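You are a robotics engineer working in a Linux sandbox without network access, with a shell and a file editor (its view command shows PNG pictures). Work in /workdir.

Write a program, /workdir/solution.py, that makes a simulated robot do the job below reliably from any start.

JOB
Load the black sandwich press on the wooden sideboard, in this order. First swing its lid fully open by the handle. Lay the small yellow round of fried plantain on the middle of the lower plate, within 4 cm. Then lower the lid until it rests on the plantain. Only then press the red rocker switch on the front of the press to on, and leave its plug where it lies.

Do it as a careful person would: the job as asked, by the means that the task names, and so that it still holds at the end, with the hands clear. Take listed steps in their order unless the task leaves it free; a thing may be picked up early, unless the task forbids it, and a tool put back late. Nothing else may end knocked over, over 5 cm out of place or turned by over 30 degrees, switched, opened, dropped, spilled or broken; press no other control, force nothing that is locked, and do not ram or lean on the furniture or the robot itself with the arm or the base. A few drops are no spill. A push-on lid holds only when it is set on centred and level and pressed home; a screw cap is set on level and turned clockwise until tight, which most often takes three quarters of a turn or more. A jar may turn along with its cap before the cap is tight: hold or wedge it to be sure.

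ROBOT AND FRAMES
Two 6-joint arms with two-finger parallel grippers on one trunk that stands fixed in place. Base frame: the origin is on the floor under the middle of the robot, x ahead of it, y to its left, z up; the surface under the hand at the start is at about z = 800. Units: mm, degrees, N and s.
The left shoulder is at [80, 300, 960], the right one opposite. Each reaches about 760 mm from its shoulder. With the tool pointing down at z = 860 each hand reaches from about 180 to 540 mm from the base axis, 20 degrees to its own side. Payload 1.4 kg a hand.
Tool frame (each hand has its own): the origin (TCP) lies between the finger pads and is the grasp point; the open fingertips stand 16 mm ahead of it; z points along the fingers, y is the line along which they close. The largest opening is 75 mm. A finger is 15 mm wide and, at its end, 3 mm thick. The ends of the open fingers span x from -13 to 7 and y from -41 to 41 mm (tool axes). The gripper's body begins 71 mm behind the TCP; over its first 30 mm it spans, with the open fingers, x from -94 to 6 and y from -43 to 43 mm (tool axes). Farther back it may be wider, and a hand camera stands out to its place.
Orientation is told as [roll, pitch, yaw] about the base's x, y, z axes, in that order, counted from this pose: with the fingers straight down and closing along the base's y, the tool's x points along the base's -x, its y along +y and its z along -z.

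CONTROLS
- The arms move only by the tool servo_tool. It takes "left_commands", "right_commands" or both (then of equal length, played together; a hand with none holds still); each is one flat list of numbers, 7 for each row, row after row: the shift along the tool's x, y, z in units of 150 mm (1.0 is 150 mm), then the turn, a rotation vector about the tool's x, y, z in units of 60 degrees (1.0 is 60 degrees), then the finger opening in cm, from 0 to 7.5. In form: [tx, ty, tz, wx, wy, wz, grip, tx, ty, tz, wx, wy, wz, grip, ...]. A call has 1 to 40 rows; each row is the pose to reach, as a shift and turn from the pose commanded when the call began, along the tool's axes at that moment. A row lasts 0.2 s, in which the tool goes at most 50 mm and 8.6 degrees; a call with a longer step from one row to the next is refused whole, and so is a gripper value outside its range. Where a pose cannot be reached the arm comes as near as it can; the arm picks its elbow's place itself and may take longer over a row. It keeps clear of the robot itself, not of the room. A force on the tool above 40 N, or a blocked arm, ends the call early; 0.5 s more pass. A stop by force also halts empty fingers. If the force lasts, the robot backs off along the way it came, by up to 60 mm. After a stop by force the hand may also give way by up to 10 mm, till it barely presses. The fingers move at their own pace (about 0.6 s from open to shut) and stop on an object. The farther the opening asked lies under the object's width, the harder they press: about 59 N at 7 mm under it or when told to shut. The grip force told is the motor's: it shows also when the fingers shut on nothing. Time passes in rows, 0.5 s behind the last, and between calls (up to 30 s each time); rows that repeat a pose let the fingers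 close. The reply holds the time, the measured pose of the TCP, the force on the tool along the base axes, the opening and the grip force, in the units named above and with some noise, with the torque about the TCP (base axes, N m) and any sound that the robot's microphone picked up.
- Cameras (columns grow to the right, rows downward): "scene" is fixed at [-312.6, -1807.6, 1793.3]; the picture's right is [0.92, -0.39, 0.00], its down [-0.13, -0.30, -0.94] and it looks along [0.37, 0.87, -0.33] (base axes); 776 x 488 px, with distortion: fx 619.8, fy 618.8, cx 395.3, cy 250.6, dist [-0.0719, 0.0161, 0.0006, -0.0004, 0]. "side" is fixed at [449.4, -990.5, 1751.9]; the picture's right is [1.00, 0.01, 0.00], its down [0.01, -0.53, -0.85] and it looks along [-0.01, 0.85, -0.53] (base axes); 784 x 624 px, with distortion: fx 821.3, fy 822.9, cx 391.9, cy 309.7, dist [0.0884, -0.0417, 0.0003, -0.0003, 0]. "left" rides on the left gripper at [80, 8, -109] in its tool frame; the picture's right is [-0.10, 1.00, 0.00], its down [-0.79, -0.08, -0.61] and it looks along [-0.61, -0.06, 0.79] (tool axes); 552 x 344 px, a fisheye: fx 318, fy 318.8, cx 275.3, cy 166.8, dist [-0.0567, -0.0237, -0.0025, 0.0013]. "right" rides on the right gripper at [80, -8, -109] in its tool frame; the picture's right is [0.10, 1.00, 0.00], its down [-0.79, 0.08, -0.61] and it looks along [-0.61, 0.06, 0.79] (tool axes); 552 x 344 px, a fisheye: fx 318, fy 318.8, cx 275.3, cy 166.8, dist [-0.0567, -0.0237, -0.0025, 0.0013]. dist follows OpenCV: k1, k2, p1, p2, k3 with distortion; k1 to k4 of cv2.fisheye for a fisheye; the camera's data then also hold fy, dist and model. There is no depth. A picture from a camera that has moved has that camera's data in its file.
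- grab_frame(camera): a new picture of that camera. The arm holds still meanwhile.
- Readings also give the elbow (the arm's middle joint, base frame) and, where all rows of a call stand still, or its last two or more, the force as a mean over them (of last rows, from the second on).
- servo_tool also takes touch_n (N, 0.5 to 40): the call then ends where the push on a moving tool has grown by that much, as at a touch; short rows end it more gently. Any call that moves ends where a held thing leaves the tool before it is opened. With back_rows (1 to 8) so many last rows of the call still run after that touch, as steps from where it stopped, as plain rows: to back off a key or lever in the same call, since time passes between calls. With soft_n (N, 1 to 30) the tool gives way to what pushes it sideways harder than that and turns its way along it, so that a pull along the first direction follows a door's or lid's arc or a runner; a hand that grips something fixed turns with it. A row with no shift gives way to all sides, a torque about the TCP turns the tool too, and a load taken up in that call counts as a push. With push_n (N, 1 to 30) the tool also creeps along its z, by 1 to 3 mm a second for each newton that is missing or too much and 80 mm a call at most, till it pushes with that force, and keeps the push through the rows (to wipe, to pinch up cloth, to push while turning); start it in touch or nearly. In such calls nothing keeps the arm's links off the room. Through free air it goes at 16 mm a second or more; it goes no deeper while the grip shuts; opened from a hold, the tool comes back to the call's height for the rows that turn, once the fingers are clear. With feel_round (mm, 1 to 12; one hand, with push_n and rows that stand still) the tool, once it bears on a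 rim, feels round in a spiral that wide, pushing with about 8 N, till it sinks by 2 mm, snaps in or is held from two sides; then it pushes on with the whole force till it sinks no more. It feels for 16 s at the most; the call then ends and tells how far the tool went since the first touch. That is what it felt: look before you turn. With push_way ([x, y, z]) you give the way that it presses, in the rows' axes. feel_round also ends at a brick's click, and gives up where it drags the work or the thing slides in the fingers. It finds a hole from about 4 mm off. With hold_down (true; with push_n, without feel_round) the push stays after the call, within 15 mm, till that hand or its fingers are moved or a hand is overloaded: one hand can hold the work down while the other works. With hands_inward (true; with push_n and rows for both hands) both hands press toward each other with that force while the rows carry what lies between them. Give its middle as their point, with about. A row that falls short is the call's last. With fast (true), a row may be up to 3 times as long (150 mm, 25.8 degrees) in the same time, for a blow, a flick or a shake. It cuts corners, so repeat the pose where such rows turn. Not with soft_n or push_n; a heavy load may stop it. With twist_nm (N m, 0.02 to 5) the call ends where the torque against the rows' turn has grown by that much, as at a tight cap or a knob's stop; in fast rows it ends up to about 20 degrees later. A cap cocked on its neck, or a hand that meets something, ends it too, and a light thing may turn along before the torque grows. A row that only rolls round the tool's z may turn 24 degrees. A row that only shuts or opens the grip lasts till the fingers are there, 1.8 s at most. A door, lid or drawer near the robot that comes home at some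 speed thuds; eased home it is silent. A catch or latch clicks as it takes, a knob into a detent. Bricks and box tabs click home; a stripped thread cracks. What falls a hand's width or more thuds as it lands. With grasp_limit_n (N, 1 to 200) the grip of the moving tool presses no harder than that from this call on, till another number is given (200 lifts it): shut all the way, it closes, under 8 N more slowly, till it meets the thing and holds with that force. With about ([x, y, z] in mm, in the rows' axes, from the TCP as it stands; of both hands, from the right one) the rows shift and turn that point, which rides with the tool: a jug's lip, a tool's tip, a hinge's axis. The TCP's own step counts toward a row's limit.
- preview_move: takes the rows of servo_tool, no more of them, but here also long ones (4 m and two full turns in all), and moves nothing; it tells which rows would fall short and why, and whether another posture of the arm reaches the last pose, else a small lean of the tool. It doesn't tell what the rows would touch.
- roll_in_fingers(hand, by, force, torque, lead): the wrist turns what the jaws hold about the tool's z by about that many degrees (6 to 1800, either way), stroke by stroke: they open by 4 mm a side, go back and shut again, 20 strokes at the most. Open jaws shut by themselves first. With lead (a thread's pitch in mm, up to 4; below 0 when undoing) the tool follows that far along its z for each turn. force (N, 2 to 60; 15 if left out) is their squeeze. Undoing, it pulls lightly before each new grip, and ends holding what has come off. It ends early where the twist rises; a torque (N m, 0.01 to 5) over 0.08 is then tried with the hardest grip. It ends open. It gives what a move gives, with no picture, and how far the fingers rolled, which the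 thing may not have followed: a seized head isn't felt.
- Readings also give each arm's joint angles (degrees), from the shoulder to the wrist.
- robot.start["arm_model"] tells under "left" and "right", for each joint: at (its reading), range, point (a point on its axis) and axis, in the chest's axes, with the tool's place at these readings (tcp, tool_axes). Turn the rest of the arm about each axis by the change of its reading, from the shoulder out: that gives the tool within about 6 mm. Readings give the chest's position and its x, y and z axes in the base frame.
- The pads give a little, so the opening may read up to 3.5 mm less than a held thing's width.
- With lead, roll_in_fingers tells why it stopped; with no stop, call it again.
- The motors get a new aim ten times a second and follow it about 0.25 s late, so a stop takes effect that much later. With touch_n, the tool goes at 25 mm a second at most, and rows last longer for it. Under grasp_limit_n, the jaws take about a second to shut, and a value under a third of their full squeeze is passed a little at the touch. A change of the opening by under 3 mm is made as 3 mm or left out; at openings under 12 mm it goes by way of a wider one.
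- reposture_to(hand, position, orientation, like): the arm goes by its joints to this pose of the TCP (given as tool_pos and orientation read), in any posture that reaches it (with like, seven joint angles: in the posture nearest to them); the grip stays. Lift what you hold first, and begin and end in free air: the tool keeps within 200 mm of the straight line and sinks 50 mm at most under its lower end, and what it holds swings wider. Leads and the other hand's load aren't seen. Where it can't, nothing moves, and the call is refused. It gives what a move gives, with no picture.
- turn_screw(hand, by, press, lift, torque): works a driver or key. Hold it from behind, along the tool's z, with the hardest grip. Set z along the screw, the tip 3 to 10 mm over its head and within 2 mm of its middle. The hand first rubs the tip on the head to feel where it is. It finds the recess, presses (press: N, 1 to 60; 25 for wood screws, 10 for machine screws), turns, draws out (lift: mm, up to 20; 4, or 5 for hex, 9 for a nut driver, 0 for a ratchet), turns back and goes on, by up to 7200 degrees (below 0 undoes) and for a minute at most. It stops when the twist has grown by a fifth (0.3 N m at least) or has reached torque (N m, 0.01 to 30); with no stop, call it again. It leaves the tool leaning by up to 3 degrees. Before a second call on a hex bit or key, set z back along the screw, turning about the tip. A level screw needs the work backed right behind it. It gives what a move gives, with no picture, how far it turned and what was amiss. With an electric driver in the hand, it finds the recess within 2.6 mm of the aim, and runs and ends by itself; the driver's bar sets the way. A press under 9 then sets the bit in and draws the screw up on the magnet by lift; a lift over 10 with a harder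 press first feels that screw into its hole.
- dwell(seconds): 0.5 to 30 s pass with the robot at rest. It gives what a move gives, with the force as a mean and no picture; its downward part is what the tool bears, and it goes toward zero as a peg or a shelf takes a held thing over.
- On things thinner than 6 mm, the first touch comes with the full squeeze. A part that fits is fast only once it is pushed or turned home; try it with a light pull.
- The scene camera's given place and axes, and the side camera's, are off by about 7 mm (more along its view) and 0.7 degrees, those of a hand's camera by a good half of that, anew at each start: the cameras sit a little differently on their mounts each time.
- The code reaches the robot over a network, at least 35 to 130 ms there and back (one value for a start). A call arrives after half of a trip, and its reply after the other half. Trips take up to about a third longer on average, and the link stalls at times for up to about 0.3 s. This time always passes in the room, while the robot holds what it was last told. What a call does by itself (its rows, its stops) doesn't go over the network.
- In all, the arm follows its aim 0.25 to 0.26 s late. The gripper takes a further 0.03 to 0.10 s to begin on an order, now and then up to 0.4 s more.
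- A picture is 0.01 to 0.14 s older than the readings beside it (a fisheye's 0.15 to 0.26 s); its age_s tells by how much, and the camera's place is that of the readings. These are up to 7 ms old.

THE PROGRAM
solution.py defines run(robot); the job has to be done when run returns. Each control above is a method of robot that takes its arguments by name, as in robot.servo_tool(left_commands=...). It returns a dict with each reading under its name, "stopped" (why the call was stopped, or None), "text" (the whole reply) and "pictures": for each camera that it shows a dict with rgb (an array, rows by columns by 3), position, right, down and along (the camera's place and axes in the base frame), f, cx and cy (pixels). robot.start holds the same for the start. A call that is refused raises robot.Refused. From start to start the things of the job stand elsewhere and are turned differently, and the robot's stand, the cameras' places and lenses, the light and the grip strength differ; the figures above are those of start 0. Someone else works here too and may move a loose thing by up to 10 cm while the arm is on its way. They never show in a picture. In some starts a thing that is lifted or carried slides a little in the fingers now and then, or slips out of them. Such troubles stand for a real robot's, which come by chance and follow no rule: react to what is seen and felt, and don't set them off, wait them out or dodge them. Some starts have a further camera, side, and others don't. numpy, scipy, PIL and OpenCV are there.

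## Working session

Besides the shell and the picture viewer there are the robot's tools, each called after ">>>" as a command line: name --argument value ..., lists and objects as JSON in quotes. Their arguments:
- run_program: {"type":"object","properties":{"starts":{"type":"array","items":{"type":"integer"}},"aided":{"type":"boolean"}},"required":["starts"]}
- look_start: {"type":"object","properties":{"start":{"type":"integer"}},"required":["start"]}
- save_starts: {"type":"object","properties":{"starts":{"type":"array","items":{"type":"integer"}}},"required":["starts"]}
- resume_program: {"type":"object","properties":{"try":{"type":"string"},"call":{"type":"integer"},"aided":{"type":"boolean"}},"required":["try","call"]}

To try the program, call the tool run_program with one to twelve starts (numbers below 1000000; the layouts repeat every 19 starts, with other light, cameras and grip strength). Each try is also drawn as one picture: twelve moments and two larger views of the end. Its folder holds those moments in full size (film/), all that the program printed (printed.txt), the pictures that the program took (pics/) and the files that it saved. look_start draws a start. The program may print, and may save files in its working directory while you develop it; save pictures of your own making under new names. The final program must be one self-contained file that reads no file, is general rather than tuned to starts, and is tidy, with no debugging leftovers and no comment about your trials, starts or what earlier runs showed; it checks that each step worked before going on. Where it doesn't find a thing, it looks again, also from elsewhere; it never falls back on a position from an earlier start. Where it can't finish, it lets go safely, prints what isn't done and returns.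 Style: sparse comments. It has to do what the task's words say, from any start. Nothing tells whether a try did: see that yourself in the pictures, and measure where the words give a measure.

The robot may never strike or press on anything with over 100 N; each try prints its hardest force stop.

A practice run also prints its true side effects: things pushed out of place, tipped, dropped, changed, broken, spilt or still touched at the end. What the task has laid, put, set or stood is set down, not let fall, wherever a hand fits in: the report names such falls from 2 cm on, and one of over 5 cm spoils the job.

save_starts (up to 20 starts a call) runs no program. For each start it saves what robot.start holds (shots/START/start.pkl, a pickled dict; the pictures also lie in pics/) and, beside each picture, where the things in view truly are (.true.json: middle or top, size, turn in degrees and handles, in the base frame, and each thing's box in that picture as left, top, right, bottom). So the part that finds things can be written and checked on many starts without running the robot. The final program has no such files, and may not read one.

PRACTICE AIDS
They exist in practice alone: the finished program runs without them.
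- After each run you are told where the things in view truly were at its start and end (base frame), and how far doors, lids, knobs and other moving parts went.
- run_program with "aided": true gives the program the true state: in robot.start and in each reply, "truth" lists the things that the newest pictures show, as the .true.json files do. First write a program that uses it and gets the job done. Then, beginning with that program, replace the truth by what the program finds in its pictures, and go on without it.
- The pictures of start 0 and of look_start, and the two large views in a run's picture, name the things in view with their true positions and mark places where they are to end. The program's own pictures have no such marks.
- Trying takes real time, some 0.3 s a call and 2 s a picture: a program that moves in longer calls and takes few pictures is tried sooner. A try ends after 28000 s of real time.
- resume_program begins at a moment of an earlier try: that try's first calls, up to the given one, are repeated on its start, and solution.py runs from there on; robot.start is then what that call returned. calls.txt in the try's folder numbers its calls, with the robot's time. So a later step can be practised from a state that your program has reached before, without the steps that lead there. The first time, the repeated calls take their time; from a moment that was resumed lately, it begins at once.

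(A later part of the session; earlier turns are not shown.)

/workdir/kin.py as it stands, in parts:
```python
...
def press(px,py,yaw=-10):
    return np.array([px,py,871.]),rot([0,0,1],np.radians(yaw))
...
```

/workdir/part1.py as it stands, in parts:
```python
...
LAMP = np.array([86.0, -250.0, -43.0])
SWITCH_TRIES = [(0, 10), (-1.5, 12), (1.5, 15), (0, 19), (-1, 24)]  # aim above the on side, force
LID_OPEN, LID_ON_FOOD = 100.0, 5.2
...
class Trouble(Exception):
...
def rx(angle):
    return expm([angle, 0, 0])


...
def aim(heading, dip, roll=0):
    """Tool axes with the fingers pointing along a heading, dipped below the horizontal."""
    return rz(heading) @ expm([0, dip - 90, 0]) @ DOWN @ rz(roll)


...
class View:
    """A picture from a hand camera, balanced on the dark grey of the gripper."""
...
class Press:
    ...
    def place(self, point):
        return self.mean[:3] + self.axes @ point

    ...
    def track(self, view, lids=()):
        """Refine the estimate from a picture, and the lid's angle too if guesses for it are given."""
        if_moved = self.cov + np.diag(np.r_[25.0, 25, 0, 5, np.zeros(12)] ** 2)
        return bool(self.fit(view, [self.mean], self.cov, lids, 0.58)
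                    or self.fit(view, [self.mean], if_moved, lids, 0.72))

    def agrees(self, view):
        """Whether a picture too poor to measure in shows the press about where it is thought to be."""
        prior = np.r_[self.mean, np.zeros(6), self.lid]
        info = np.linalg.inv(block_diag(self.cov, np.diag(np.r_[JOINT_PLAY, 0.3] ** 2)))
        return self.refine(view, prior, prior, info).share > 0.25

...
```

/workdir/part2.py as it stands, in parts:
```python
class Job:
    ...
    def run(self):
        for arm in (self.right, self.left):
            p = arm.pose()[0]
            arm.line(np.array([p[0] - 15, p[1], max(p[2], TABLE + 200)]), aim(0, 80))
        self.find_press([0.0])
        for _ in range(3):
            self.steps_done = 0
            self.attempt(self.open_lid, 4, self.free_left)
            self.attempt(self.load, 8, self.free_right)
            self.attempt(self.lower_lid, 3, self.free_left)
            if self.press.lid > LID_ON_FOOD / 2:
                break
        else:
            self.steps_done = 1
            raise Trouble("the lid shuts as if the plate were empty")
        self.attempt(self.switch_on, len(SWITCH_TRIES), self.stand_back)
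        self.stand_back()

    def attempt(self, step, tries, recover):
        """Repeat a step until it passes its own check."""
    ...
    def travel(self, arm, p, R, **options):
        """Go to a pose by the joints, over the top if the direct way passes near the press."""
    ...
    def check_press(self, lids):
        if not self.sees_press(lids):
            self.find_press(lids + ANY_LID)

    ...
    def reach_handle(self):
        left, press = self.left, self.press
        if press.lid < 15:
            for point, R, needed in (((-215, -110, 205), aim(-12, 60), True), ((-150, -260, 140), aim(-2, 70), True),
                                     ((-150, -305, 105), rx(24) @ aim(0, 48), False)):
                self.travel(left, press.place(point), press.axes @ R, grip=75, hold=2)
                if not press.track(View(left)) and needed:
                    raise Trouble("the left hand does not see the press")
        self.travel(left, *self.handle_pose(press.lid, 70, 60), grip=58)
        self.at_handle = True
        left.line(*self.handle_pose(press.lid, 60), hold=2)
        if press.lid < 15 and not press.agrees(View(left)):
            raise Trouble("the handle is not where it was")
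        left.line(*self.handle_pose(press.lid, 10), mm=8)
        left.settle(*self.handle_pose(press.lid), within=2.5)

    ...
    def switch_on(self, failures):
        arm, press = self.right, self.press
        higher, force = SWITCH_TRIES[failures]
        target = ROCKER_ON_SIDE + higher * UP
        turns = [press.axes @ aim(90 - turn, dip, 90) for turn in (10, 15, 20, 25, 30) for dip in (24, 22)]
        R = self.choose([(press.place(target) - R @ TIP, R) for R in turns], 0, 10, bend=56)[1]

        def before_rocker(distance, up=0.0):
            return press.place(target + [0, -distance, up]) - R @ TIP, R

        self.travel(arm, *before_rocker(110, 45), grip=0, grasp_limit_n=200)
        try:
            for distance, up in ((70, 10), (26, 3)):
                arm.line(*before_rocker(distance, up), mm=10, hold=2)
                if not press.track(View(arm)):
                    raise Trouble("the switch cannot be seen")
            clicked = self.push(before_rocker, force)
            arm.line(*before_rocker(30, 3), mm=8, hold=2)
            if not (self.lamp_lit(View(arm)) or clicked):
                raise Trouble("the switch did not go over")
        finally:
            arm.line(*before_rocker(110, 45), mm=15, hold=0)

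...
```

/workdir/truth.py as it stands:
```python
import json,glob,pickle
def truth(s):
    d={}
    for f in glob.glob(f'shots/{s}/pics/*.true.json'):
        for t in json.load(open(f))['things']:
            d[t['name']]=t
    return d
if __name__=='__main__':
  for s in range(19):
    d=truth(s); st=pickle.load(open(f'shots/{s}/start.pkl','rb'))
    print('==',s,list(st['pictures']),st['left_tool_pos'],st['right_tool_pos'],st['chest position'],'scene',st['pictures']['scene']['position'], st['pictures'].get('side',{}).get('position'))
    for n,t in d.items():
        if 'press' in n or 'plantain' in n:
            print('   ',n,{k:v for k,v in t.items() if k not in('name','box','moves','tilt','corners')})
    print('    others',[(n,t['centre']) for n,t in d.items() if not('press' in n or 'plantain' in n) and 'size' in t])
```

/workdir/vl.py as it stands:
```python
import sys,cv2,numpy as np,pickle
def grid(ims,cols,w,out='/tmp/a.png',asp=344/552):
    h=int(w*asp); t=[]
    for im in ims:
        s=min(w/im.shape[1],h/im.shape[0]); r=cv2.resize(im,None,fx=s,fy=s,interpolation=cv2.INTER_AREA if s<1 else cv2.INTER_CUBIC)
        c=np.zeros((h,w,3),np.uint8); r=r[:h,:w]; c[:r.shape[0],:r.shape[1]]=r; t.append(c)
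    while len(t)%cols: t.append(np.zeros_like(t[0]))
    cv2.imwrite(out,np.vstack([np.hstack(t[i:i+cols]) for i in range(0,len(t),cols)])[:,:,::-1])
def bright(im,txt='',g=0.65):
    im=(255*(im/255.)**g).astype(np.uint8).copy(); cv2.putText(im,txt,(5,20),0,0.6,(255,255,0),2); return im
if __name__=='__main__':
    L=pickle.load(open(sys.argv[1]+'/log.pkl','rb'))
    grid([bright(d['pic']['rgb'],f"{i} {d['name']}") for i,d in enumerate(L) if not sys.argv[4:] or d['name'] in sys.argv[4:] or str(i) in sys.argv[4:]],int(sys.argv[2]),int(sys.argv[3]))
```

```bash
cd /workdir && sed -n 305,382p part1.py
```

```text
class View:
    """A picture from a hand camera, balanced on the dark grey of the gripper."""

    def __init__(self, arm, empty=True):
        self.arm = arm
        self.lens = arm.robot.grab_frame(camera=arm.side)["pictures"][arm.side]
        R = camera_axes(self.lens).T @ arm.eye_axes
        self.q = arm.solve(self.lens["position"] - R @ arm.eye, R, arm.read)[0]
        rgb = cv2.GaussianBlur(self.lens["rgb"].astype(np.float32), (0, 0), 0.7)
        own = rgb[self.gripper_mask(0) > 0]
        low, high = np.percentile(own.sum(1), [15, 55])
        grey = np.median(own[(own.sum(1) >= low) & (own.sum(1) <= high)], 0) + 1
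        red, green, blue = (rgb / grey).transpose(2, 0, 1)
        self.bright = rgb.mean(2)
        self.backdrop = 2 * red - blue  # low on press and gripper, high on wood and walls
        self.smooth = cv2.GaussianBlur(np.log(np.clip(self.backdrop, 0.8, 2.8)), (0, 0), 2.5)
        self.tint = (green - blue) * (red > green)
        self.yellow = self.tint / (green + blue + 0.4)
        self.red = (red - green) / (red + green + 0.4)
        if empty:
            self.sight_fingers()
        self.gripper = self.gripper_mask(2)
        coloured = ((self.yellow > 0.22) | (self.red > 0.33) & (self.bright > 25)).astype(np.uint8)
        self.hidden = self.gripper_mask(7) | cv2.dilate(coloured, np.ones((7, 7)))
        self.red_spots = [blob.mean(0) for blob in self.blobs(self.red * (self.bright > 15), 0.33)
                          if self.shows(blob, self.gripper).all()]

    def pixels(self, points):
        """Where points given in the camera's axes show."""
        lens, off = self.lens, norm(points[..., :2]) + 1e-9
        angle = np.minimum(np.arctan2(off, points[..., 2]), 1.4)
        bent = angle * np.polyval([*lens["dist"][::-1], 1], angle ** 2)
        return points[..., :2] * (bent / off)[..., None] * [lens["f"], lens["fy"]] + [lens["cx"], lens["cy"]]

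    def rays(self, pixels):
        lens = self.lens
        flat = (pixels - np.array([lens["cx"], lens["cy"]])) / [lens["f"], lens["fy"]]
        angle = bent = norm(flat)[..., None]
        for _ in range(12):
            angle = bent / np.polyval([*lens["dist"][::-1], 1], angle ** 2)
        return np.concatenate([unit(flat) * np.sin(angle), np.cos(angle)], -1)

    def camera(self, bias=None):
        """The true place of the camera and its axes, as rows."""
        p, R = self.arm.chain(self.q + (self.arm.bias if bias is None else bias))[:2]
        return p + R @ (self.arm.eye + self.arm.eye_shift), self.arm.eye_axes @ R.T

    def tool_pixels(self, points):
        return self.pixels((points - self.arm.eye - self.arm.eye_shift) @ self.arm.eye_axes.T)

    def gripper_mask(self, margin):
        rows, columns = np.indices(self.lens["rgb"].shape[:2])
        mask = (np.hypot(columns - self.lens["cx"], rows - self.lens["cy"]) > 318).astype(np.uint8)
        finger = np.vstack([FINGER_OUTLINE, [(-94, 5, -60), (6, 25, -75)]]) + [0, self.arm.opening / 2, 0]
        body = np.array(list(itertools.product((-94, 8), (-50, 50), (-64, -100))), float)
        for corners in (finger, finger * [1, -1, 1], body):
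            points = np.vstack([(corners + corner) / 2 for corner in corners])
            cv2.fillConvexPoly(mask, cv2.convexHull(self.tool_pixels(points).astype(np.int32)), 1)
        return cv2.dilate(mask, cv2.getStructuringElement(cv2.MORPH_ELLIPSE, (2 * margin + 1,) * 2))

    def shows(self, pixels, mask):
        inside = ((pixels > 3) & (pixels < np.array(mask.shape[::-1]) - 4)).all(-1)
        return inside & (sample(mask, pixels, 0) == 0)

    def contrast(self, pixels, outward):
        rise = sample(self.smooth, pixels + 4 * outward, 0) - sample(self.smooth, pixels - 4 * outward, 0)
        return np.tanh(rise / 0.6)

    def edges(self, pixels, outward, reach):
        """How far outward the nearest dark-to-backdrop step lies from each pixel, and how clear it is."""
        offsets = np.arange(-reach - 2, reach + 2.01, 0.5)
        profile = sample(self.backdrop, pixels[:, None] + offsets[:, None] * outward[:, None])
        mean = np.lib.stride_tricks.sliding_window_view(profile, 4, axis=1).mean(2)
        rise, offsets = mean[:, 5:] - mean[:, :-5], offsets[4:-4]
        clear = rise / (abs(mean[:, 5:] + mean[:, :-5]) / 2 + 0.7)
        best = np.argmax(np.minimum(clear, 0.6) * np.exp(-0.6 * (offsets / reach) ** 2) + 0.02 * rise, 1)
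```

>>> run_program --starts '[26,41,43,47]' --aided true

```text
start 26: the program ran to its end; ended at 160 s after 82 calls; force stops 0; side effects: none; picture: runs/014_start26/film.png
truly, at the start (base frame, mm): sandwich press plate middle [572.0, 113.0, 893.0], turned to -0.0 degrees (shut 0.0, open 100.0); fried plantain round middle [481.0, -203.0, 811.0], turned -162.0 degrees; sandwich press switch middle [661.0, -19.0, 828.0], turned to -7.0 degrees (shut -7.0, open 7.0); sandwich press plug middle [479.0, 320.0, 821.0], turned -90.0 degrees; sandwich press cord middle [503.0, 294.0, 837.0]; lantern switch middle [536.0, 430.0, 835.0], turned to -0.0 degrees (shut 0.0, open 44.0); lantern bail middle [554.0, 430.0, 978.0], turned to 0.1 degrees (shut -80.0, open 80.0); storm lantern middle [600.0, 430.0, 897.0], turned -90.0 degrees; sandwich press middle [576.0, 135.0, 834.0], turned -10.0 degrees; coin middle [444.0, -654.0, 811.0], turned 129.0 degrees; radio middle [652.0, -571.0, 896.0], turned -95.0 degrees; top sideboard drawer middle [514.0, -50.0, 630.0], slid to 0.0 (shut 0.0, open 308.0); radio volume knob middle [596.0, -618.0, 856.0], turned to 0.0 degrees (shut 0.0, open 270.0); trinket dish middle [460.0, -670.0, 812.0], turned 90.0 degrees; door key middle [460.0, -670.0, 812.0], turned 120.0 degrees; coin middle [482.0, -670.0, 809.0], turned 170.0 degrees
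truly, at the end (base frame, mm): sandwich press plate middle [573.0, 115.0, 906.0], turned to 5.3 degrees (shut 0.0, open 100.0); fried plantain round middle [573.0, 121.0, 869.0], turned -132.0 degrees; sandwich press switch middle [661.0, -18.0, 827.0], turned to 7.0 degrees (shut -7.0, open 7.0); sandwich press cord middle [503.0, 294.0, 837.0]; sandwich press plug middle [479.0, 320.0, 821.0], turned -90.0 degrees; sandwich press middle [576.0, 136.0, 834.0], turned -10.0 degrees; lantern bail middle [554.0, 430.0, 978.0], turned to 0.1 degrees (shut -80.0, open 80.0); radio middle [652.0, -571.0, 896.0], turned -95.0 degrees; lantern switch middle [536.0, 430.0, 835.0], turned to -0.0 degrees (shut 0.0, open 44.0); storm lantern middle [600.0, 430.0, 897.0], turned -90.0 degrees; top sideboard drawer middle [514.0, -50.0, 630.0], slid to 0.0 (shut 0.0, open 308.0); radio volume knob middle [596.0, -618.0, 856.0], turned to 0.0 degrees (shut 0.0, open 270.0); storm lantern plug middle [788.0, 300.0, 1000.0], turned -90.0 degrees
truly, parts that move: sandwich press plate turns from 0 (shut) to 100 (open) degrees: -0 at the start, -0 to 100 on the way, 5.3 at the end; sandwich press switch turns from -7 (shut) to 7 (open) degrees: -7 at the start, -7 to 7 on the way, 7 at the end; lantern switch turns from 0 (shut) to 44 (open) degrees: -0 at the start, -0 to -0 on the way, -0 at the end; lantern bail turns from -80 (shut) to 80 (open) degrees: 0.1 at the start, 0.1 to 0.1 on the way, 0.1 at the end; top sideboard drawer slides from 0 (shut) to 308 (open) mm: 0 at the start, 0 to 0 on the way, 0 at the end; radio volume knob turns from 0 (shut) to 270 (open) degrees: 0 at the start, 0 to 0 on the way, 0 at the end; radio tuning knob turns from 0 (shut) to 270 (open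) degrees: 0 at the start, 0 to 0 on the way, 0 at the end; middle sideboard drawer slides from 0 (shut) to 308 (open) mm: 0 at the start, 0 to 0 on the way, 0 at the end
The press is loaded, shut on the plantain and switched on.

start 41: the program ran to its end; ended at 168 s after 82 calls; force stops 0; side effects: none; picture: runs/014_start41/film.png
truly, at the start (base frame, mm): sandwich press plate middle [522.0, 163.0, 893.0], turned to -0.0 degrees (shut 0.0, open 100.0); fried plantain round middle [497.0, -135.0, 811.0], turned 87.0 degrees; sandwich press switch middle [611.0, 31.0, 828.0], turned to -7.0 degrees (shut -7.0, open 7.0); sandwich press plug middle [429.0, 370.0, 821.0], turned -90.0 degrees; sandwich press cord middle [453.0, 344.0, 837.0]; sandwich press middle [526.0, 185.0, 834.0], turned -10.0 degrees; lantern switch middle [486.0, 480.0, 835.0], turned to -0.0 degrees (shut 0.0, open 44.0); lantern bail middle [504.0, 480.0, 978.0], turned to 0.1 degrees (shut -80.0, open 80.0); radio middle [602.0, -521.0, 896.0], turned -95.0 degrees; storm lantern middle [550.0, 480.0, 897.0], turned -90.0 degrees; radio volume knob middle [546.0, -568.0, 856.0], turned to 0.0 degrees (shut 0.0, open 270.0); coin middle [394.0, -604.0, 811.0], turned 129.0 degrees; trinket dish middle [410.0, -620.0, 812.0], turned 90.0 degrees; door key middle [410.0, -620.0, 812.0], turned 120.0 degrees; coin middle [432.0, -620.0, 809.0], turned 170.0 degrees; radio tuning knob middle [542.0, -615.0, 856.0], turned to 0.0 degrees (shut 0.0, open 270.0)
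truly, at the end (base frame, mm): sandwich press plate middle [523.0, 165.0, 905.0], turned to 5.1 degrees (shut 0.0, open 100.0); fried plantain round middle [522.0, 170.0, 869.0], turned 111.0 degrees; sandwich press switch middle [611.0, 32.0, 827.0], turned to 7.0 degrees (shut -7.0, open 7.0); sandwich press cord middle [453.0, 345.0, 837.0]; sandwich press middle [526.0, 186.0, 834.0], turned -10.0 degrees; lantern bail middle [504.0, 480.0, 978.0], turned to 0.1 degrees (shut -80.0, open 80.0); radio middle [602.0, -521.0, 896.0], turned -95.0 degrees; lantern switch middle [486.0, 480.0, 835.0], turned to -0.0 degrees (shut 0.0, open 44.0); storm lantern middle [550.0, 480.0, 897.0], turned -90.0 degrees; top sideboard drawer middle [464.0, 0.0, 630.0], slid to 0.0 (shut 0.0, open 308.0); radio volume knob middle [546.0, -568.0, 856.0], turned to 0.0 degrees (shut 0.0, open 270.0); storm lantern plug middle [738.0, 350.0, 1000.0], turned -90.0 degrees
truly, parts that move: sandwich press plate turns from 0 (shut) to 100 (open) degrees: -0 at the start, -0 to 100 on the way, 5.1 at the end; sandwich press switch turns from -7 (shut) to 7 (open) degrees: -7 at the start, -7 to 7 on the way, 7 at the end; lantern switch turns from 0 (shut) to 44 (open) degrees: -0 at the start, -0 to -0 on the way, -0 at the end; lantern bail turns from -80 (shut) to 80 (open) degrees: 0.1 at the start, 0.1 to 0.1 on the way, 0.1 at the end; radio volume knob turns from 0 (shut) to 270 (open) degrees: 0 at the start, 0 to 0 on the way, 0 at the end; radio tuning knob turns from 0 (shut) to 270 (open) degrees: 0 at the start, 0 to 0 on the way, 0 at the end; top sideboard drawer slides from 0 (shut) to 308 (open) mm: 0 at the start, 0 to 0 on the way, 0 at the end; middle sideboard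 drawer slides from 0 (shut) to 308 (open) mm: 0 at the start, 0 to 0 on the way, 0 at the end
The press is loaded, shut on the plantain and switched on.

start 43: the program ran to its end; ended at 160 s after 79 calls; force stops 0; side effects: none; picture: runs/014_start43/film.png
truly, at the start (base frame, mm): sandwich press plate middle [472.0, 113.0, 893.0], turned to -0.0 degrees (shut 0.0, open 100.0); fried plantain round middle [487.0, -182.0, 811.0], turned -61.0 degrees; sandwich press switch middle [561.0, -19.0, 828.0], turned to -7.0 degrees (shut -7.0, open 7.0); sandwich press plug middle [379.0, 320.0, 821.0], turned -90.0 degrees; sandwich press cord middle [403.0, 294.0, 837.0]; lantern switch middle [436.0, 430.0, 835.0], turned to -0.0 degrees (shut 0.0, open 44.0); lantern bail middle [454.0, 430.0, 978.0], turned to 0.1 degrees (shut -80.0, open 80.0); storm lantern middle [500.0, 430.0, 897.0], turned -90.0 degrees; radio middle [552.0, -571.0, 896.0], turned -95.0 degrees; sandwich press middle [476.0, 135.0, 834.0], turned -10.0 degrees; radio volume knob middle [496.0, -618.0, 856.0], turned to 0.0 degrees (shut 0.0, open 270.0); storm lantern cord middle [642.0, 335.0, 845.0]; top sideboard drawer middle [414.0, -50.0, 630.0], slid to 0.0 (shut 0.0, open 308.0); coin middle [344.0, -654.0, 811.0], turned 129.0 degrees; radio tuning knob middle [492.0, -665.0, 856.0], turned to 0.0 degrees (shut 0.0, open 270.0); coin middle [382.0, -670.0, 809.0], turned 170.0 degrees
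truly, at the end (base frame, mm): sandwich press plate middle [473.0, 115.0, 906.0], turned to 5.2 degrees (shut 0.0, open 100.0); fried plantain round middle [474.0, 118.0, 869.0], turned -31.0 degrees; sandwich press switch middle [561.0, -18.0, 827.0], turned to 7.0 degrees (shut -7.0, open 7.0); sandwich press cord middle [403.0, 295.0, 837.0]; sandwich press plug middle [379.0, 320.0, 821.0], turned -90.0 degrees; sandwich press middle [476.0, 136.0, 834.0], turned -10.0 degrees; lantern bail middle [454.0, 430.0, 978.0], turned to 0.1 degrees (shut -80.0, open 80.0); radio middle [552.0, -571.0, 896.0], turned -95.0 degrees; lantern switch middle [436.0, 430.0, 835.0], turned to -0.0 degrees (shut 0.0, open 44.0); storm lantern middle [500.0, 430.0, 897.0], turned -90.0 degrees; top sideboard drawer middle [414.0, -50.0, 630.0], slid to 0.0 (shut 0.0, open 308.0); radio volume knob middle [496.0, -618.0, 856.0], turned to 0.0 degrees (shut 0.0, open 270.0); storm lantern plug middle [688.0, 300.0, 1000.0], turned -90.0 degrees
truly, parts that move: sandwich press plate turns from 0 (shut) to 100 (open) degrees: -0 at the start, -0 to 100 on the way, 5.2 at the end; sandwich press switch turns from -7 (shut) to 7 (open) degrees: -7 at the start, -7 to 7 on the way, 7 at the end; lantern switch turns from 0 (shut) to 44 (open) degrees: -0 at the start, -0 to -0 on the way, -0 at the end; lantern bail turns from -80 (shut) to 80 (open) degrees: 0.1 at the start, 0.1 to 0.1 on the way, 0.1 at the end; radio volume knob turns from 0 (shut) to 270 (open) degrees: 0 at the start, 0 to 0 on the way, 0 at the end; top sideboard drawer slides from 0 (shut) to 308 (open) mm: 0 at the start, 0 to 0 on the way, 0 at the end; radio tuning knob turns from 0 (shut) to 270 (open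) degrees: 0 at the start, 0 to 0 on the way, 0 at the end; middle sideboard drawer slides from 0 (shut) to 308 (open) mm: 0 at the start, 0 to 0 on the way, 0 at the end
The press is loaded, shut on the plantain and switched on.

start 47: the program ran to its end; ended at 154 s after 77 calls; force stops 0; side effects: none; picture: runs/014_start47/film.png
truly, at the start (base frame, mm): sandwich press plate middle [522.0, 113.0, 893.0], turned to -0.0 degrees (shut 0.0, open 100.0); fried plantain round middle [516.0, -196.0, 811.0], turned 174.0 degrees; sandwich press switch middle [611.0, -19.0, 828.0], turned to -7.0 degrees (shut -7.0, open 7.0); sandwich press plug middle [429.0, 320.0, 821.0], turned -90.0 degrees; sandwich press cord middle [453.0, 294.0, 837.0]; lantern switch middle [486.0, 430.0, 835.0], turned to -0.0 degrees (shut 0.0, open 44.0); lantern bail middle [504.0, 430.0, 978.0], turned to 0.1 degrees (shut -80.0, open 80.0); storm lantern middle [550.0, 430.0, 897.0], turned -90.0 degrees; sandwich press middle [526.0, 135.0, 834.0], turned -10.0 degrees; radio middle [602.0, -571.0, 896.0], turned -95.0 degrees; radio volume knob middle [546.0, -618.0, 856.0], turned to 0.0 degrees (shut 0.0, open 270.0); coin middle [394.0, -654.0, 811.0], turned 129.0 degrees; top sideboard drawer middle [464.0, -50.0, 630.0], slid to 0.0 (shut 0.0, open 308.0); trinket dish middle [410.0, -670.0, 812.0], turned 90.0 degrees; door key middle [410.0, -670.0, 812.0], turned 120.0 degrees; coin middle [432.0, -670.0, 809.0], turned 170.0 degrees
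truly, at the end (base frame, mm): sandwich press plate middle [523.0, 115.0, 905.0], turned to 4.9 degrees (shut 0.0, open 100.0); fried plantain round middle [520.0, 117.0, 869.0], turned -157.0 degrees; sandwich press switch middle [611.0, -18.0, 827.0], turned to 7.0 degrees (shut -7.0, open 7.0); sandwich press plug middle [429.0, 320.0, 821.0], turned -90.0 degrees; sandwich press middle [526.0, 136.0, 834.0], turned -10.0 degrees; lantern bail middle [504.0, 430.0, 978.0], turned to 0.1 degrees (shut -80.0, open 80.0); radio middle [602.0, -571.0, 896.0], turned -95.0 degrees; lantern switch middle [486.0, 430.0, 835.0], turned to -0.0 degrees (shut 0.0, open 44.0); storm lantern middle [550.0, 430.0, 897.0], turned -90.0 degrees; top sideboard drawer middle [464.0, -50.0, 630.0], slid to 0.0 (shut 0.0, open 308.0); radio volume knob middle [546.0, -618.0, 856.0], turned to 0.0 degrees (shut 0.0, open 270.0); storm lantern plug middle [738.0, 300.0, 1000.0], turned -90.0 degrees
truly, parts that move: sandwich press plate turns from 0 (shut) to 100 (open) degrees: -0 at the start, -0 to 100 on the way, 4.9 at the end; sandwich press switch turns from -7 (shut) to 7 (open) degrees: -7 at the start, -7 to 7 on the way, 7 at the end; lantern switch turns from 0 (shut) to 44 (open) degrees: -0 at the start, -0 to -0 on the way, -0 at the end; lantern bail turns from -80 (shut) to 80 (open) degrees: 0.1 at the start, 0.1 to 0.1 on the way, 0.1 at the end; radio volume knob turns from 0 (shut) to 270 (open) degrees: 0 at the start, 0 to 0 on the way, 0 at the end; top sideboard drawer slides from 0 (shut) to 308 (open) mm: 0 at the start, 0 to 0 on the way, 0 at the end; radio tuning knob turns from 0 (shut) to 270 (open) degrees: 0 at the start, 0 to 0 on the way, 0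 at the end; middle sideboard drawer slides from 0 (shut) to 308 (open) mm: 0 at the start, 0 to 0 on the way, 0 at the end
The press is loaded, shut on the plantain and switched on.
```

View /workdir/runs/014_start26/film.png

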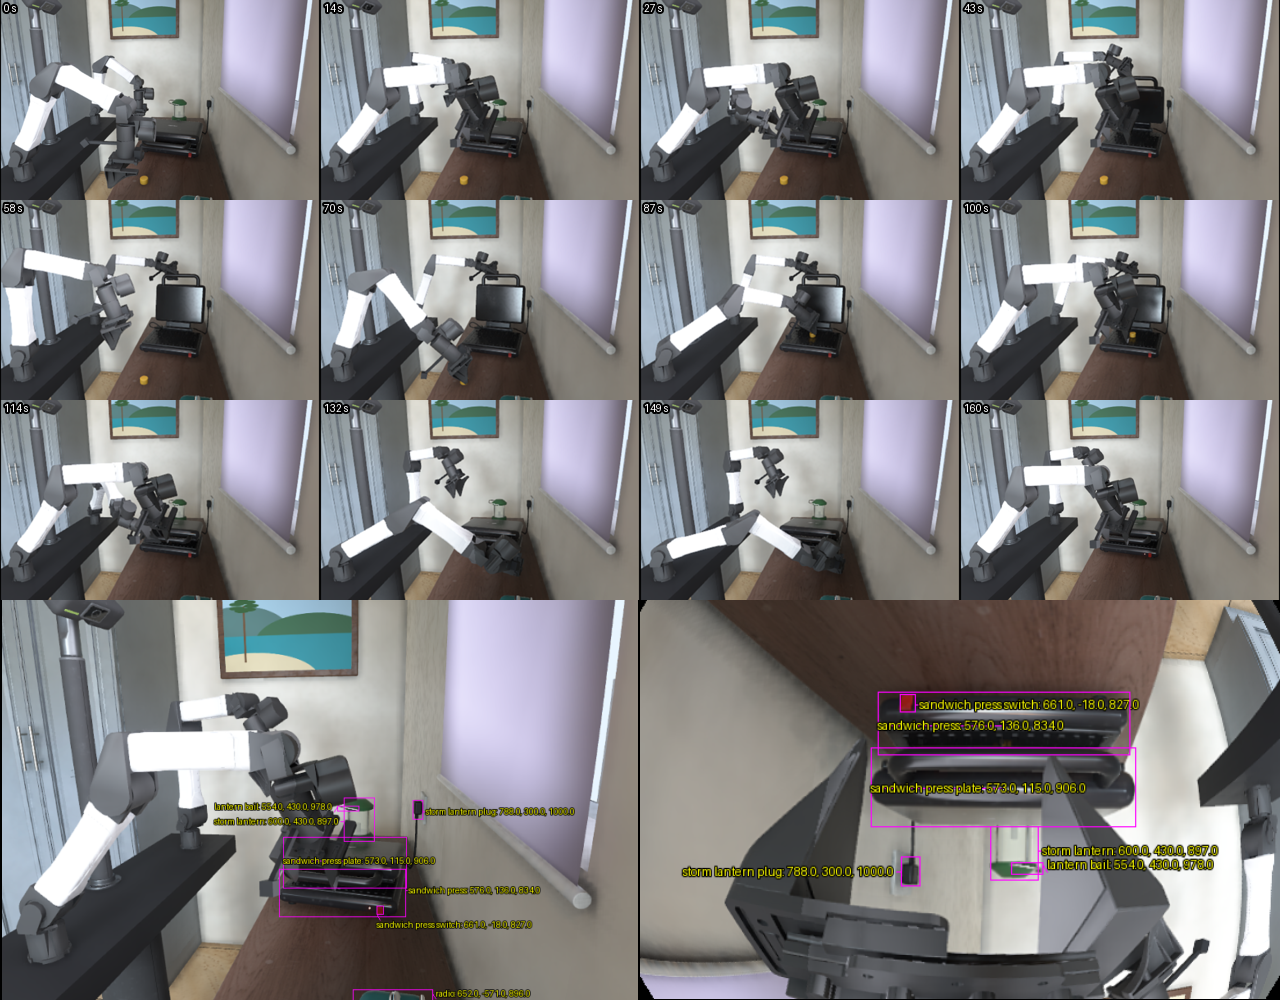

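```bash
cd /workdir && cat runs/014_start26/dbg.txt; echo; cat runs/014_start47/dbg.txt; ls runs/014_start26
```

```text
 fit#0 r 0.95/62 lid 0.3 [623.1 237.8 870.8 -12.4] b[ 0.3  0.4 -0.5  1.   2.2  1.7] true -0.0 [597.0, 251.0]
 fit#1 r 0.95/87 lid 0.1 [598.4 248.7 870.5 -10.7] b[ 0.2  0.6 -0.8  2.6  2.2 -0.4] true -0.0 [597.0, 251.0]
 fit#2 l 0.74/91 lid 0.1 [597.6 246.6 870.2 -10.4] b[-0.   0.6 -0.7  2.1  1.3 -1.7] true -0.0 [597.0, 251.0]
 fit#3 l 0.85/131 lid 0.1 [596.5 248.6 870.  -10.4] b[ 0.2  0.7 -1.   2.3  1.3 -1.7] true -0.0 [597.0, 251.0]
 fit#4 l 0.74/86 lid 0.2 [595.6 248.4 870.1 -10.2] b[ 0.2  0.7 -0.8  2.1  1.3 -1.3] true -0.0 [597.0, 251.0]
 settle l t32.9 miss [-1.5 -1.3  1. ] F[-3.2  3.4  1.7]
 swing 0>102 hand 101.0 op 21.9 miss [-1.8 -0.6  7.6] F[-1.9 -0.1  0.6]
 fit#6 r 0.83/73 lid 100.8 [595.4 249.5 870.2 -10.1] b[ 0.   0.9 -0.9  2.8  1.9 -1. ] true 100.0 [597.0, 251.0]
 fit#7 r 0.91/140 lid 100.6 [595.3 248.2 870.2 -10.4] b[-0.1  1.  -0.7  3.3  1.6 -1.5] true 100.0 [597.0, 251.0]
 food#7 None true [481.0, -203.0, 811.0] 0
 food#8 [ 473.1 -211.8  810.7] up1 pl0 wh1 0.70 true [481.0, -203.0, 811.0] 0
 food#9 [ 471.9 -208.8  810.2] up1 pl0 wh1 0.65 true [481.0, -203.0, 811.0] 0
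 choose [ 466.  -210.1  817.9] head 12 dip 48 gap 12 elbow 129
 food#10 [ 473.8 -210.5  811.2] up1 pl0 wh1 0.88 true [481.0, -203.0, 811.0] 0
 food#11 [ 475.4 -209.4  809. ] up1 pl0 wh1 0.95 true [481.0, -203.0, 811.0] 0
 settle r t67.4 miss [ 1.2 -0.5  0.7] F[-2.5  0.3  1.2]
 held [ 6.1 -1.1 12.5] 29.7
 choose [566.  113.6 882.5] head 39 dip 40 gap 20 elbow 50
 held [ 8.5 -0.5 13.9] 29.4
 fit#13 r 0.76/95 lid 100.5 [594.6 247.1 870.  -10.3] b[-0.3  1.1 -1.   3.4  1.7 -2.3] true 100.0 [597.0, 251.0]
 settle r t87.2 miss [1.2 2.1 0.1] F[-1.3 -0.3  0.7]
 fit#14 r 0.90/142 lid 100.5 [595.  246.6 869.9 -10.3] b[-0.3  1.  -0.8  3.6  1.4 -2. ] true 100.0 [597.0, 251.0]
 food#14 [568.7 113.3 869.9] up1 pl1 wh1 0.46 true [574.0, 122.0, 869.0] 0
 swing 101>12 hand 10.6 op 21.9 miss [ 2.8 -0.4 -7.4] F[-1.2  4.7 -1.9]
 swing 12>4 hand 6.3 op 21.9 miss [ 3.6  3.1 11.7] F[-3.2  5.4  2.1]
 fit#15 r 0.90/88 lid 5.4 [594.4 245.9 869.9 -10.5] b[-0.4  0.9 -0.9  3.3  1.5 -1.7] true 5.3 [597.0, 251.0]
 choose [652.2 -41.2 825.2] head 60 dip 22 gap 11 elbow 57
 fit#16 r 0.78/53 lid 5.5 [594.2 246.2 870.  -10.6] b[-0.5  0.9 -0.9  3.5  1.6 -1.8] true 5.3 [597.0, 251.0]
 fit#17 r 0.84/76 lid 5.6 [593.8 246.4 870.  -10.5] b[-0.5  0.9 -0.9  3.5  1.7 -1.9] true 5.3 [597.0, 251.0]
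 settle r t142.0 miss [0.5 0.1 0.9] F[-4.7 -0.7  2.7]
 settle r t145.2 miss [ 0.3  0.1 -0.1] F[0.7 0.8 1.1]
 settle r t146.4 miss [-1.4 -2.  -2.7] F[-5.8 -2.2  2.2]
 settle r t147.6 miss [ 2.1 -4.8 -0.6] F[-7.7 -3.3  2.1]
   NOTE 150.0 heard: click
 lamp#18 True
The press is loaded, shut on the plantain and switched on.

 fit#0 r 0.88/64 lid 0.1 [543.6 263.8 870.5  -9. ] b[-0.  -0.8 -0.5  0.1 -0.3 -0.5] true -0.0 [547.0, 251.0]
 fit#1 r 0.97/88 lid 0.2 [542.  260.5 870.5  -8.5] b[ 0.1  0.  -1.1 -0.   0.1 -0.6] true -0.0 [547.0, 251.0]
 fit#2 l 0.86/105 lid 0.2 [547.5 257.3 870.3  -8.9] b[ 0.2 -0.4 -0.3  0.9  0.9 -1.5] true -0.0 [547.0, 251.0]
 fit#3 l 0.76/122 lid 0.2 [550.5 255.6 870.4  -9.5] b[-0.6  0.4 -0.7  0.6  0.2 -2.7] true -0.0 [547.0, 251.0]
 fit#4 l 0.76/88 lid 0.3 [550.5 255.2 870.4  -9.4] b[-0.5  0.5 -0.7  0.6  0.2 -2.6] true -0.0 [547.0, 251.0]
 settle l t32.7 miss [-0.1 -0.4 -0.1] F[-2.6  3.1  1.1]
 swing 0>102 hand 101.0 op 21.8 miss [ 3.3 -2.8  0.9] F[-1.1 -3.8 -0.8]
 fit#6 r 0.83/76 lid 100.5 [550.7 255.4 870.5  -9.1] b[-0.3 -0.1 -0.8 -0.5 -0.  -0.4] true 100.0 [547.0, 251.0]
 fit#7 r 0.94/144 lid 100.1 [552.2 256.7 870.5  -9.1] b[-0.1 -0.  -0.6 -0.6 -0.2 -0.1] true 100.0 [547.0, 251.0]
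 food#7 None true [516.0, -196.0, 811.0] 0
 food#8 [ 521.3 -196.7  809.3] up1 pl0 wh1 0.30 true [516.0, -196.0, 811.0] 0
 food#9 [ 523.1 -194.7  811. ] up1 pl0 wh1 0.40 true [516.0, -196.0, 811.0] 0
 choose [ 517.1 -196.1  818.2] head 13 dip 48 gap 12 elbow 115
 food#10 [ 528.2 -196.   809.7] up1 pl0 wh1 0.20 true [516.0, -196.0, 811.0] 0
 food#11 [ 530.8 -195.   808.5] up1 pl0 wh1 0.57 true [516.0, -196.0, 811.0] 0
 settle r t66.8 miss [ 0.2  0.7 -0.2] F[-3.1  0.1  0.7]
 held [ 4.1 -0.1 11.3] 29.4
 choose [527.3 121.1 879.9] head 42 dip 46 gap 16 elbow 51
 held [ 3.6  0.2 11. ] 29.4
 fit#13 r 0.78/110 lid 100.0 [552.8 257.8 870.4  -9.1] b[ 0.   0.4 -1.  -0.8 -0.1 -0.4] true 100.0 [547.0, 251.0]
 settle r t85.0 miss [0.6 0.5 1.3] F[1.6 0.1 1.9]
 fit#14 r 0.92/146 lid 100.0 [553.1 257.7 870.3  -9. ] b[ 0.1  0.3 -1.  -0.6 -0.3 -0.2] true 100.0 [547.0, 251.0]
 food#14 [524.2 118.4 872. ] up1 pl1 wh1 0.43 true [520.0, 118.0, 869.0] 0
 swing 100>12 hand 10.2 op 22.1 miss [-6.3 -6.2 -8. ] F[-2.6  1.  -3.9]
 swing 12>4 hand 6.5 op 21.8 miss [-5.7 -2.9 13.5] F[-8.4  6.1  3.9]
 fit#15 r 0.82/78 lid 5.1 [552.2 257.3 870.2  -9.4] b[-0.   0.3 -1.  -0.8 -0.   0.1] true 5.0 [547.0, 251.0]
 choose [616.7 -28.7 826. ] head 66 dip 24 gap 14 elbow 64
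 fit#16 r 0.53/42 lid 5.2 [552.4 257.4 870.1  -9.3] b[ 0.   0.3 -0.9 -0.8 -0.2  0.1] true 5.0 [547.0, 251.0]
 fit#17 r 0.62/63 lid 5.4 [552.3 257.4 870.2  -9.3] b[ 0.   0.3 -1.  -0.9 -0.2  0. ] true 5.0 [547.0, 251.0]
 settle r t138.1 miss [ 0.2 -0.7  0.2] F[-2.2 -0.1  2.4]
 settle r t139.5 miss [ 0.6 -0.1 -0.1] F[-6.  -2.3  1.6]
 settle r t140.6 miss [ 0.2 -1.8 -0.5] F[-6.1 -2.8  2.2]
 settle r t141.8 miss [ 2.7 -4.8 -1.3] F[-5.6 -2.9  2.5]
   NOTE 144.1 heard: click
 lamp#18 True
The press is loaded, shut on the plantain and switched on.
calls.txt
dbg.txt
film
film.png
log.pkl
pics
printed.txt
snap.pkl
solution.py
```

```bash
cd /workdir && cat off.py show.py; export OMP_NUM_THREADS=1; grep -h "fit#1[67]" runs/014_*/dbg.txt runs/013_*/dbg.txt | cut -c1-50; python show.py runs/014_start47 2 640 15 16 17 18
```

```text
# rebuild (press, view) for a logged picture
import sys,pickle,types,numpy as np,cv2
np.set_printoptions(precision=1,suppress=True,linewidth=200)
S=types.ModuleType('S'); exec(open('part1.py').read()+open('part2.py').read(),S.__dict__)
C={}
def load(d):
    if d not in C:
        L=pickle.load(open(d+'/log.pkl','rb')); C[d]=L,[x for k,_,x in L if k=='grab'],pickle.load(open(d+'/snap.pkl','rb'))
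    return C[d]
def get(d,i):
    L,G,N=load(d); n=N[i]
    class R:
        start=L[0][2]
        def grab_frame(s,**k): return G[i]
    J=S.Job(R()); a=getattr(J,n['side']); a.read=a.sent=n['read']; a.bias=n['bias']; a.eye_shift=n['shift']; a.eye_info=n['info']; a.reply={a.side+'_opening':n['opening']}
    P=J.press; P.mean,P.cov,P.lid=n['mean'].copy(),n['cov'].copy(),n['lid']; J.found=True
    return J,S.View(a,**n['kw'])
def tru(d,i,name):
    t=load(d)[1][i].get('truth') or []; t=t['things'] if isinstance(t,dict) else t
    return next((y for y in t if y['name']==name),None)
def overlay(P,v,txt='',state=None):
    from vl import bright
    st=np.r_[P.mean,np.zeros(6),P.lid] if state is None else state
    im=cv2.resize(bright(v.lens['rgb'],txt,0.55),None,fx=2,fy=2,interpolation=cv2.INTER_CUBIC)
    pts,ol,px,out,w=P.outline(v,st); seen=v.shows(px,v.hidden); off,cl=v.edges(px,out,3)
    for q,s,o,c in zip(px,seen,off,cl):
        if s: cv2.circle(im,tuple((2*q+.5).round().astype(int)),1,(0,255,0) if abs(o)<1.7 and c>.3 else (255,0,255),-1)
    for q in P.project(v,st,np.zeros((1,23)),np.array([S.ROCKER,S.LAMP]),np.zeros(2))[0]: cv2.drawMarker(im,tuple((2*q+.5).round().astype(int)),(0,255,255),0,10)
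    return im
import sys,pickle,numpy as np
from vl import grid,bright
L=pickle.load(open(sys.argv[1]+'/log.pkl','rb'))
G=[(k['camera'],x) for kind,k,x in L if kind=='grab']
sel=[int(a) for a in sys.argv[4:]] or range(len(G))
grid([bright(G[i][1]['pictures'][G[i][0]]['rgb'],f'{i} {G[i][0]}') for i in sel],int(sys.argv[2]),int(sys.argv[3]))
 fit#16 r 0.78/53 lid 5.5 [594.2 246.2 870.  -10.6
 fit#17 r 0.84/76 lid 5.6 [593.8 246.4 870.  -10.5
 fit#16 r 0.84/69 lid 5.3 [558.3 295.8 870.8 -11. 
 fit#17 r 0.85/81 lid 5.5 [558.1 295.8 870.8 -11. 
 fit#16 r 0.76/63 lid 5.3 [501.7 245.5 870.6 -11.5
 fit#17 r 0.87/85 lid 5.4 [501.4 245.5 870.5 -11.5
 fit#16 r 0.53/42 lid 5.2 [552.4 257.4 870.1  -9.3
 fit#17 r 0.62/63 lid 5.4 [552.3 257.4 870.2  -9.3
 fit#16 r 0.64/70 lid 4.9 [590.  308.9 870.4  -9.4
 fit#16 r 0.74/88 lid 5.2 [587.9 309.6 870.7  -8.6
 fit#16 r 0.79/72 lid 5.8 [591.7 249.6 871.3 -10.2
```

View /tmp/a.png

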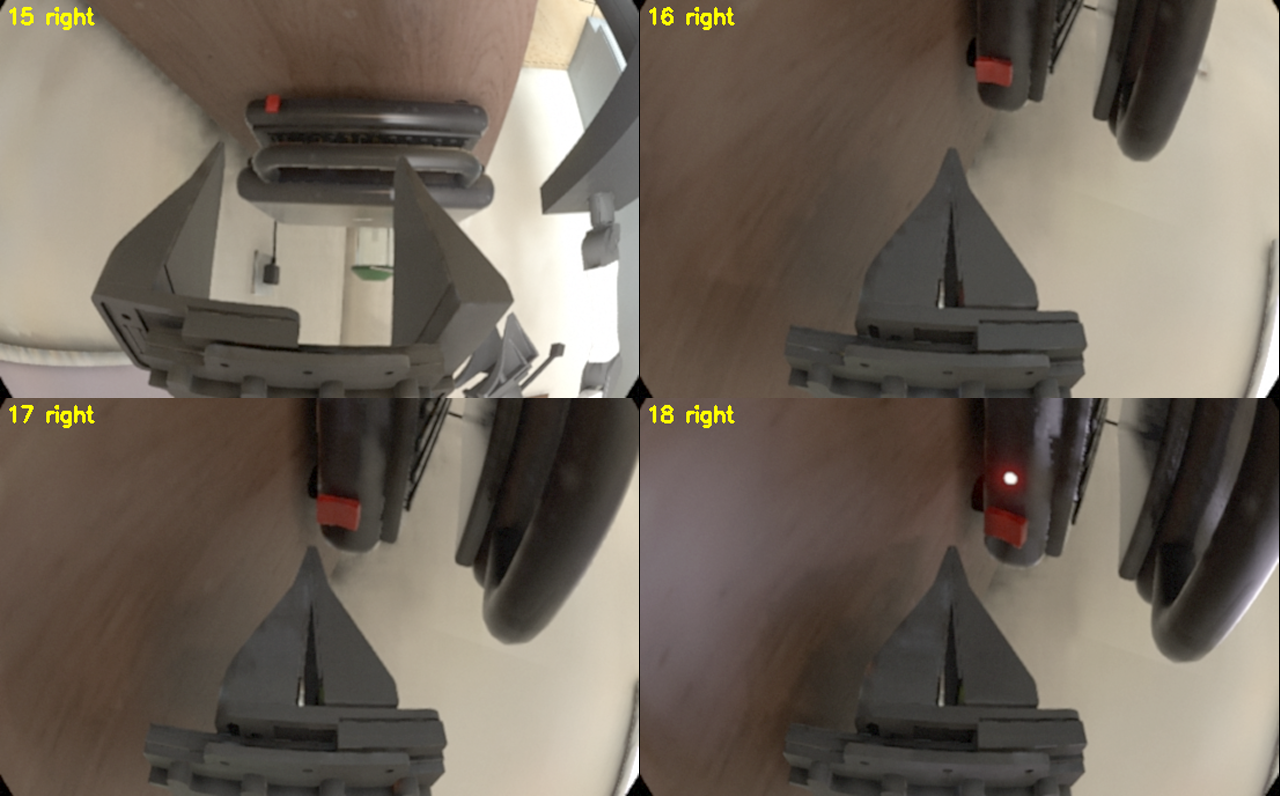

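```bash
cd /workdir && python - <<'E'
p=open('part2.py').read()
p=p.replace('''        self.attempt(self.switch_on, len(SWITCH_TRIES), self.stand_back)
''','''        self.attempt(self.switch_on, len(SWITCH_TRIES), lambda: self.check_press([self.press.lid]))
''')
p=p.replace('''                if not press.track(View(arm)):
                    raise Trouble("the switch cannot be seen")
''','''                if not press.sees_rocker(View(arm)):
                    raise Trouble("the switch cannot be seen")
''')
p=p.replace('''        if press.lid < 15:
            for point, R, needed in (((-215, -110, 205), aim(-12, 60), True), ((-150, -260, 140), aim(-2, 70), True),
                                     ((-150, -305, 105), rx(24) @ aim(0, 48), False)):
                self.travel(left, press.place(point), press.axes @ R, grip=75, hold=2)
''','''        looks = [((-215, -110, 205), aim(-12, 60), True),
                 ((-150, -260, 140), aim(-2, 70), True),
                 ((-150, -305, 105), rx(24) @ aim(0, 48), False)]
        if press.lid < 15:
            for point, R, needed in looks:
                self.travel(left, press.place(point), press.axes @ R, grip=75, hold=2)
''')
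open('part2.py','w').write(p)
p=open('part1.py').read()
p=p.replace('''    def agrees(self, view):''','''    def sees_rocker(self, view):
        """Like track, but where shadow hides the outline, the rocker and a part of it will do."""
        fit = self.track(view) or self.fit(view, [self.mean], self.cov, (), 0.4)
        return bool(fit and (fit.rocker or fit.share > 0.58))

    def agrees(self, view):''')
p=p.replace('''        return bool(self.fit(view, [self.mean], self.cov, lids, 0.58)
                    or self.fit(view, [self.mean], if_moved, lids, 0.72))
''','''        return self.fit(view, [self.mean], self.cov, lids, 0.58) or self.fit(view, [self.mean], if_moved, lids, 0.72)
''')
p=p.replace('''  # aim above the on side, force''','''  # mm higher, most force in N''')
open('part1.py','w').write(p)
E
export OMP_NUM_THREADS=1; cat part1.py part2.py debug.py > solution.py; python mock2.py 8 2>&1 | tail -8
```

```text
  File "/workdir/mock2.py", line 47, in go
    try: J.run(); res='ok'
         ~~~~~^^
  File "<string>", line 684, in run
  File "<string>", line 691, in attempt
  File "<string>", line 1005, in switch_on
  File "<string>", line 587, in sees_rocker
AttributeError: 'bool' object has no attribute 'rocker'
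```

```bash
cd /workdir && cat mock2.py
```

```text
# kinematic dry run with perception replaced by truth
import sys,pickle,numpy as np,types
from truth import truth
S=types.ModuleType('S'); exec(open('part1.py').read()+open('part2.py').read(),S.__dict__)
from scipy.spatial.transform import Rotation as Rot
np.set_printoptions(precision=0,suppress=True,linewidth=200)
def go(n,shift=(0,0),lying=None):
    T=truth(n); piv=np.array(T['sandwich press plate']['pivot']); W=dict(food=np.array(T['fried plantain round']['centre'])+[*shift,0],lid=0,axis=S.UP,held=None,calls=0,rows=0,gap={},on=False)
    if lying is not None: W['axis']=S.rz(lying)[0]; W['food'][2]+=5
    class Mock:
        Refused=KeyError
        def __init__(s): s.start=pickle.load(open(f'shots/{n}/start.pkl','rb')); s.st=dict(s.start); s.arms={h:S.Arm(s,h) for h in('left','right')}
        def servo_tool(s,**k):
            h='left' if 'left_commands' in k else 'right'; a=s.arms[h]; c=np.array(k[h+'_commands']).reshape(-1,7); p0,R0=a.chain(a.sent)[:2]; W['calls']+=1; W['rows']+=len(c); pl,Rl=p0,R0
            for r in c:
                p=p0+R0@r[:3]*150; R=R0@S.expm(r[3:6]*60); a.sent,m=a.solve(p,R); assert m>0 and S.norm(p-pl)<50 and S.norm(S.logm(R@Rl.T))<8.6; pl,Rl=p,R
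                J=W.get('job')
                if J and J.found:
                    if not(h=='left' and J.at_handle): g=J.press.clearance(a,[a.sent],r[6]*10); key=h[0]+str(J.steps_done); W['gap'][key]=min(W['gap'].get(key,999),round(g))
                    P,rad=a.hull(a.sent,r[6]*10); W['gap']['wall']=min(W['gap'].get('wall',999),round((piv[0]+207-P[:,0]-rad).min()))
                    d=np.hypot(np.maximum(S.norm(P[:,:2]-piv[:2]-[3,179])-55,0),np.maximum(P[:,2]-1000,0))-rad; W['gap']['lantern']=min(W['gap'].get('lantern',999),round(d.min()))
                    d=S.norm(np.maximum(abs(P-[piv[0]+55,piv[1]-822,900])-[110,110,110],0))-rad; W['gap']['radio']=min(W['gap'].get('radio',999),round(d.min()))
                    o=s.arms['left' if h=='right' else 'right']; P2,r2=o.hull(o.sent,75); W['gap']['arms']=min(W['gap'].get('arms',999),round((S.norm(P[:,None]-P2)-rad[:,None]-r2).min()))
            op=c[-1,6]*10; pv=s.st[h+'_opening']
            if h=='left' and op==0: op=21; W['lid']=np.clip(J.hand_angle(),5.2,100); W['lidheld']=1
            if h=='right' and op==0 and (W['held'] is not None or S.norm(p-W['food'])<25):
                op=30
                if W['held'] is None: W['held']=((W['food']-p)@R,W['axis']@R)
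                W['food']=p+R@W['held'][0]; W['axis']=R@W['held'][1]
            elif h=='right' and W['held'] is not None:
                W['held']=None; W['tilt']=np.degrees(np.arccos(min(1,abs(W['axis'][2])))); W['axis']=S.UP
            s.st[h+'_joint angles']=np.insert(a.sent,2,0); s.st[h+'_opening']=op; s.st[h+'_tool_pos']=p; s.st[h+'_orientation']=Rot.from_matrix(R@S.DOWN.T).as_euler('xyz',degrees=True)
            s.st['heard']='click' if h=='right' and S.norm(p+R@S.TIP-piv-S.rz(-10)@S.ROCKER_ON_SIDE)<4 and J.steps_done==3 else None
            if h=='left' and op==21: a2=J.left; a2.read=a.sent; W['lid']=float(np.clip(J.hand_angle(),5.2,100))
            return dict(s.st)
    class V:
        def __init__(s,arm,empty=True): pass
        def held_food(s): return W['held'][0]
    def fit(s,*a,**k): s.mean[:4]=[*piv,-10]; s.lid=W['lid']; return True
    S.View=V; S.Press.find=S.Press.track=S.Press.fit=S.Press.agrees=fit; S.Job.lamp_lit=lambda s,v:False
    S.Press.food_in=lambda s,v:S.Food(W['food'].copy(),W['food'][2],W['axis'],W['food'][2]>850,True,0)
    ch=CH; out=[]
    def choose(s,P,op,*a,**k):
        r=ch(s,P,op,*a,**k); out.append('%.0f:%.0f/%.0f'%(s.right.solve(*r)[0][2],np.degrees(np.arctan2(r[1][1,2],r[1][0,2])),np.degrees(np.arctan2(-r[1][2,2],-r[1][2,0] if op else np.hypot(*r[1][:2,2]))))); return r
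    S.Job.choose=choose
    J=W['job']=S.Job(Mock()); J.steps_done=0
    try: J.run(); res='ok'
    except S.Trouble as e: res=str(e)
    print(n,piv[:2],res,out,'tilt',round(W.get('tilt',-1)),'off',round(S.norm((W['food']-piv-S.rz(-10)@S.PLATE)[:2])),W['calls'],W['rows'],W['gap'])
CH=S.Job.choose
if __name__=='__main__':
    for n in sys.argv[1:]: go(int(n))
```

```bash
cd /workdir && sed -i 's/S.Press.find=S.Press.track=/S.Press.sees_rocker=S.Press.find=S.Press.track=/' mock2.py; export OMP_NUM_THREADS=1; python mock2.py 8 2>&1 | tail -3
```

```text
8 [547. 251.] ok ['118:16/48', '53:42/48', '61:70/24'] tilt 0 off 0 55 452 {'r0': 117, 'wall': 70, 'lantern': 135, 'radio': 93, 'arms': 69, 'l0': 71, 'r1': 12, 'r2': 129, 'l2': 67, 'r3': 15, 'r4': 42}
```

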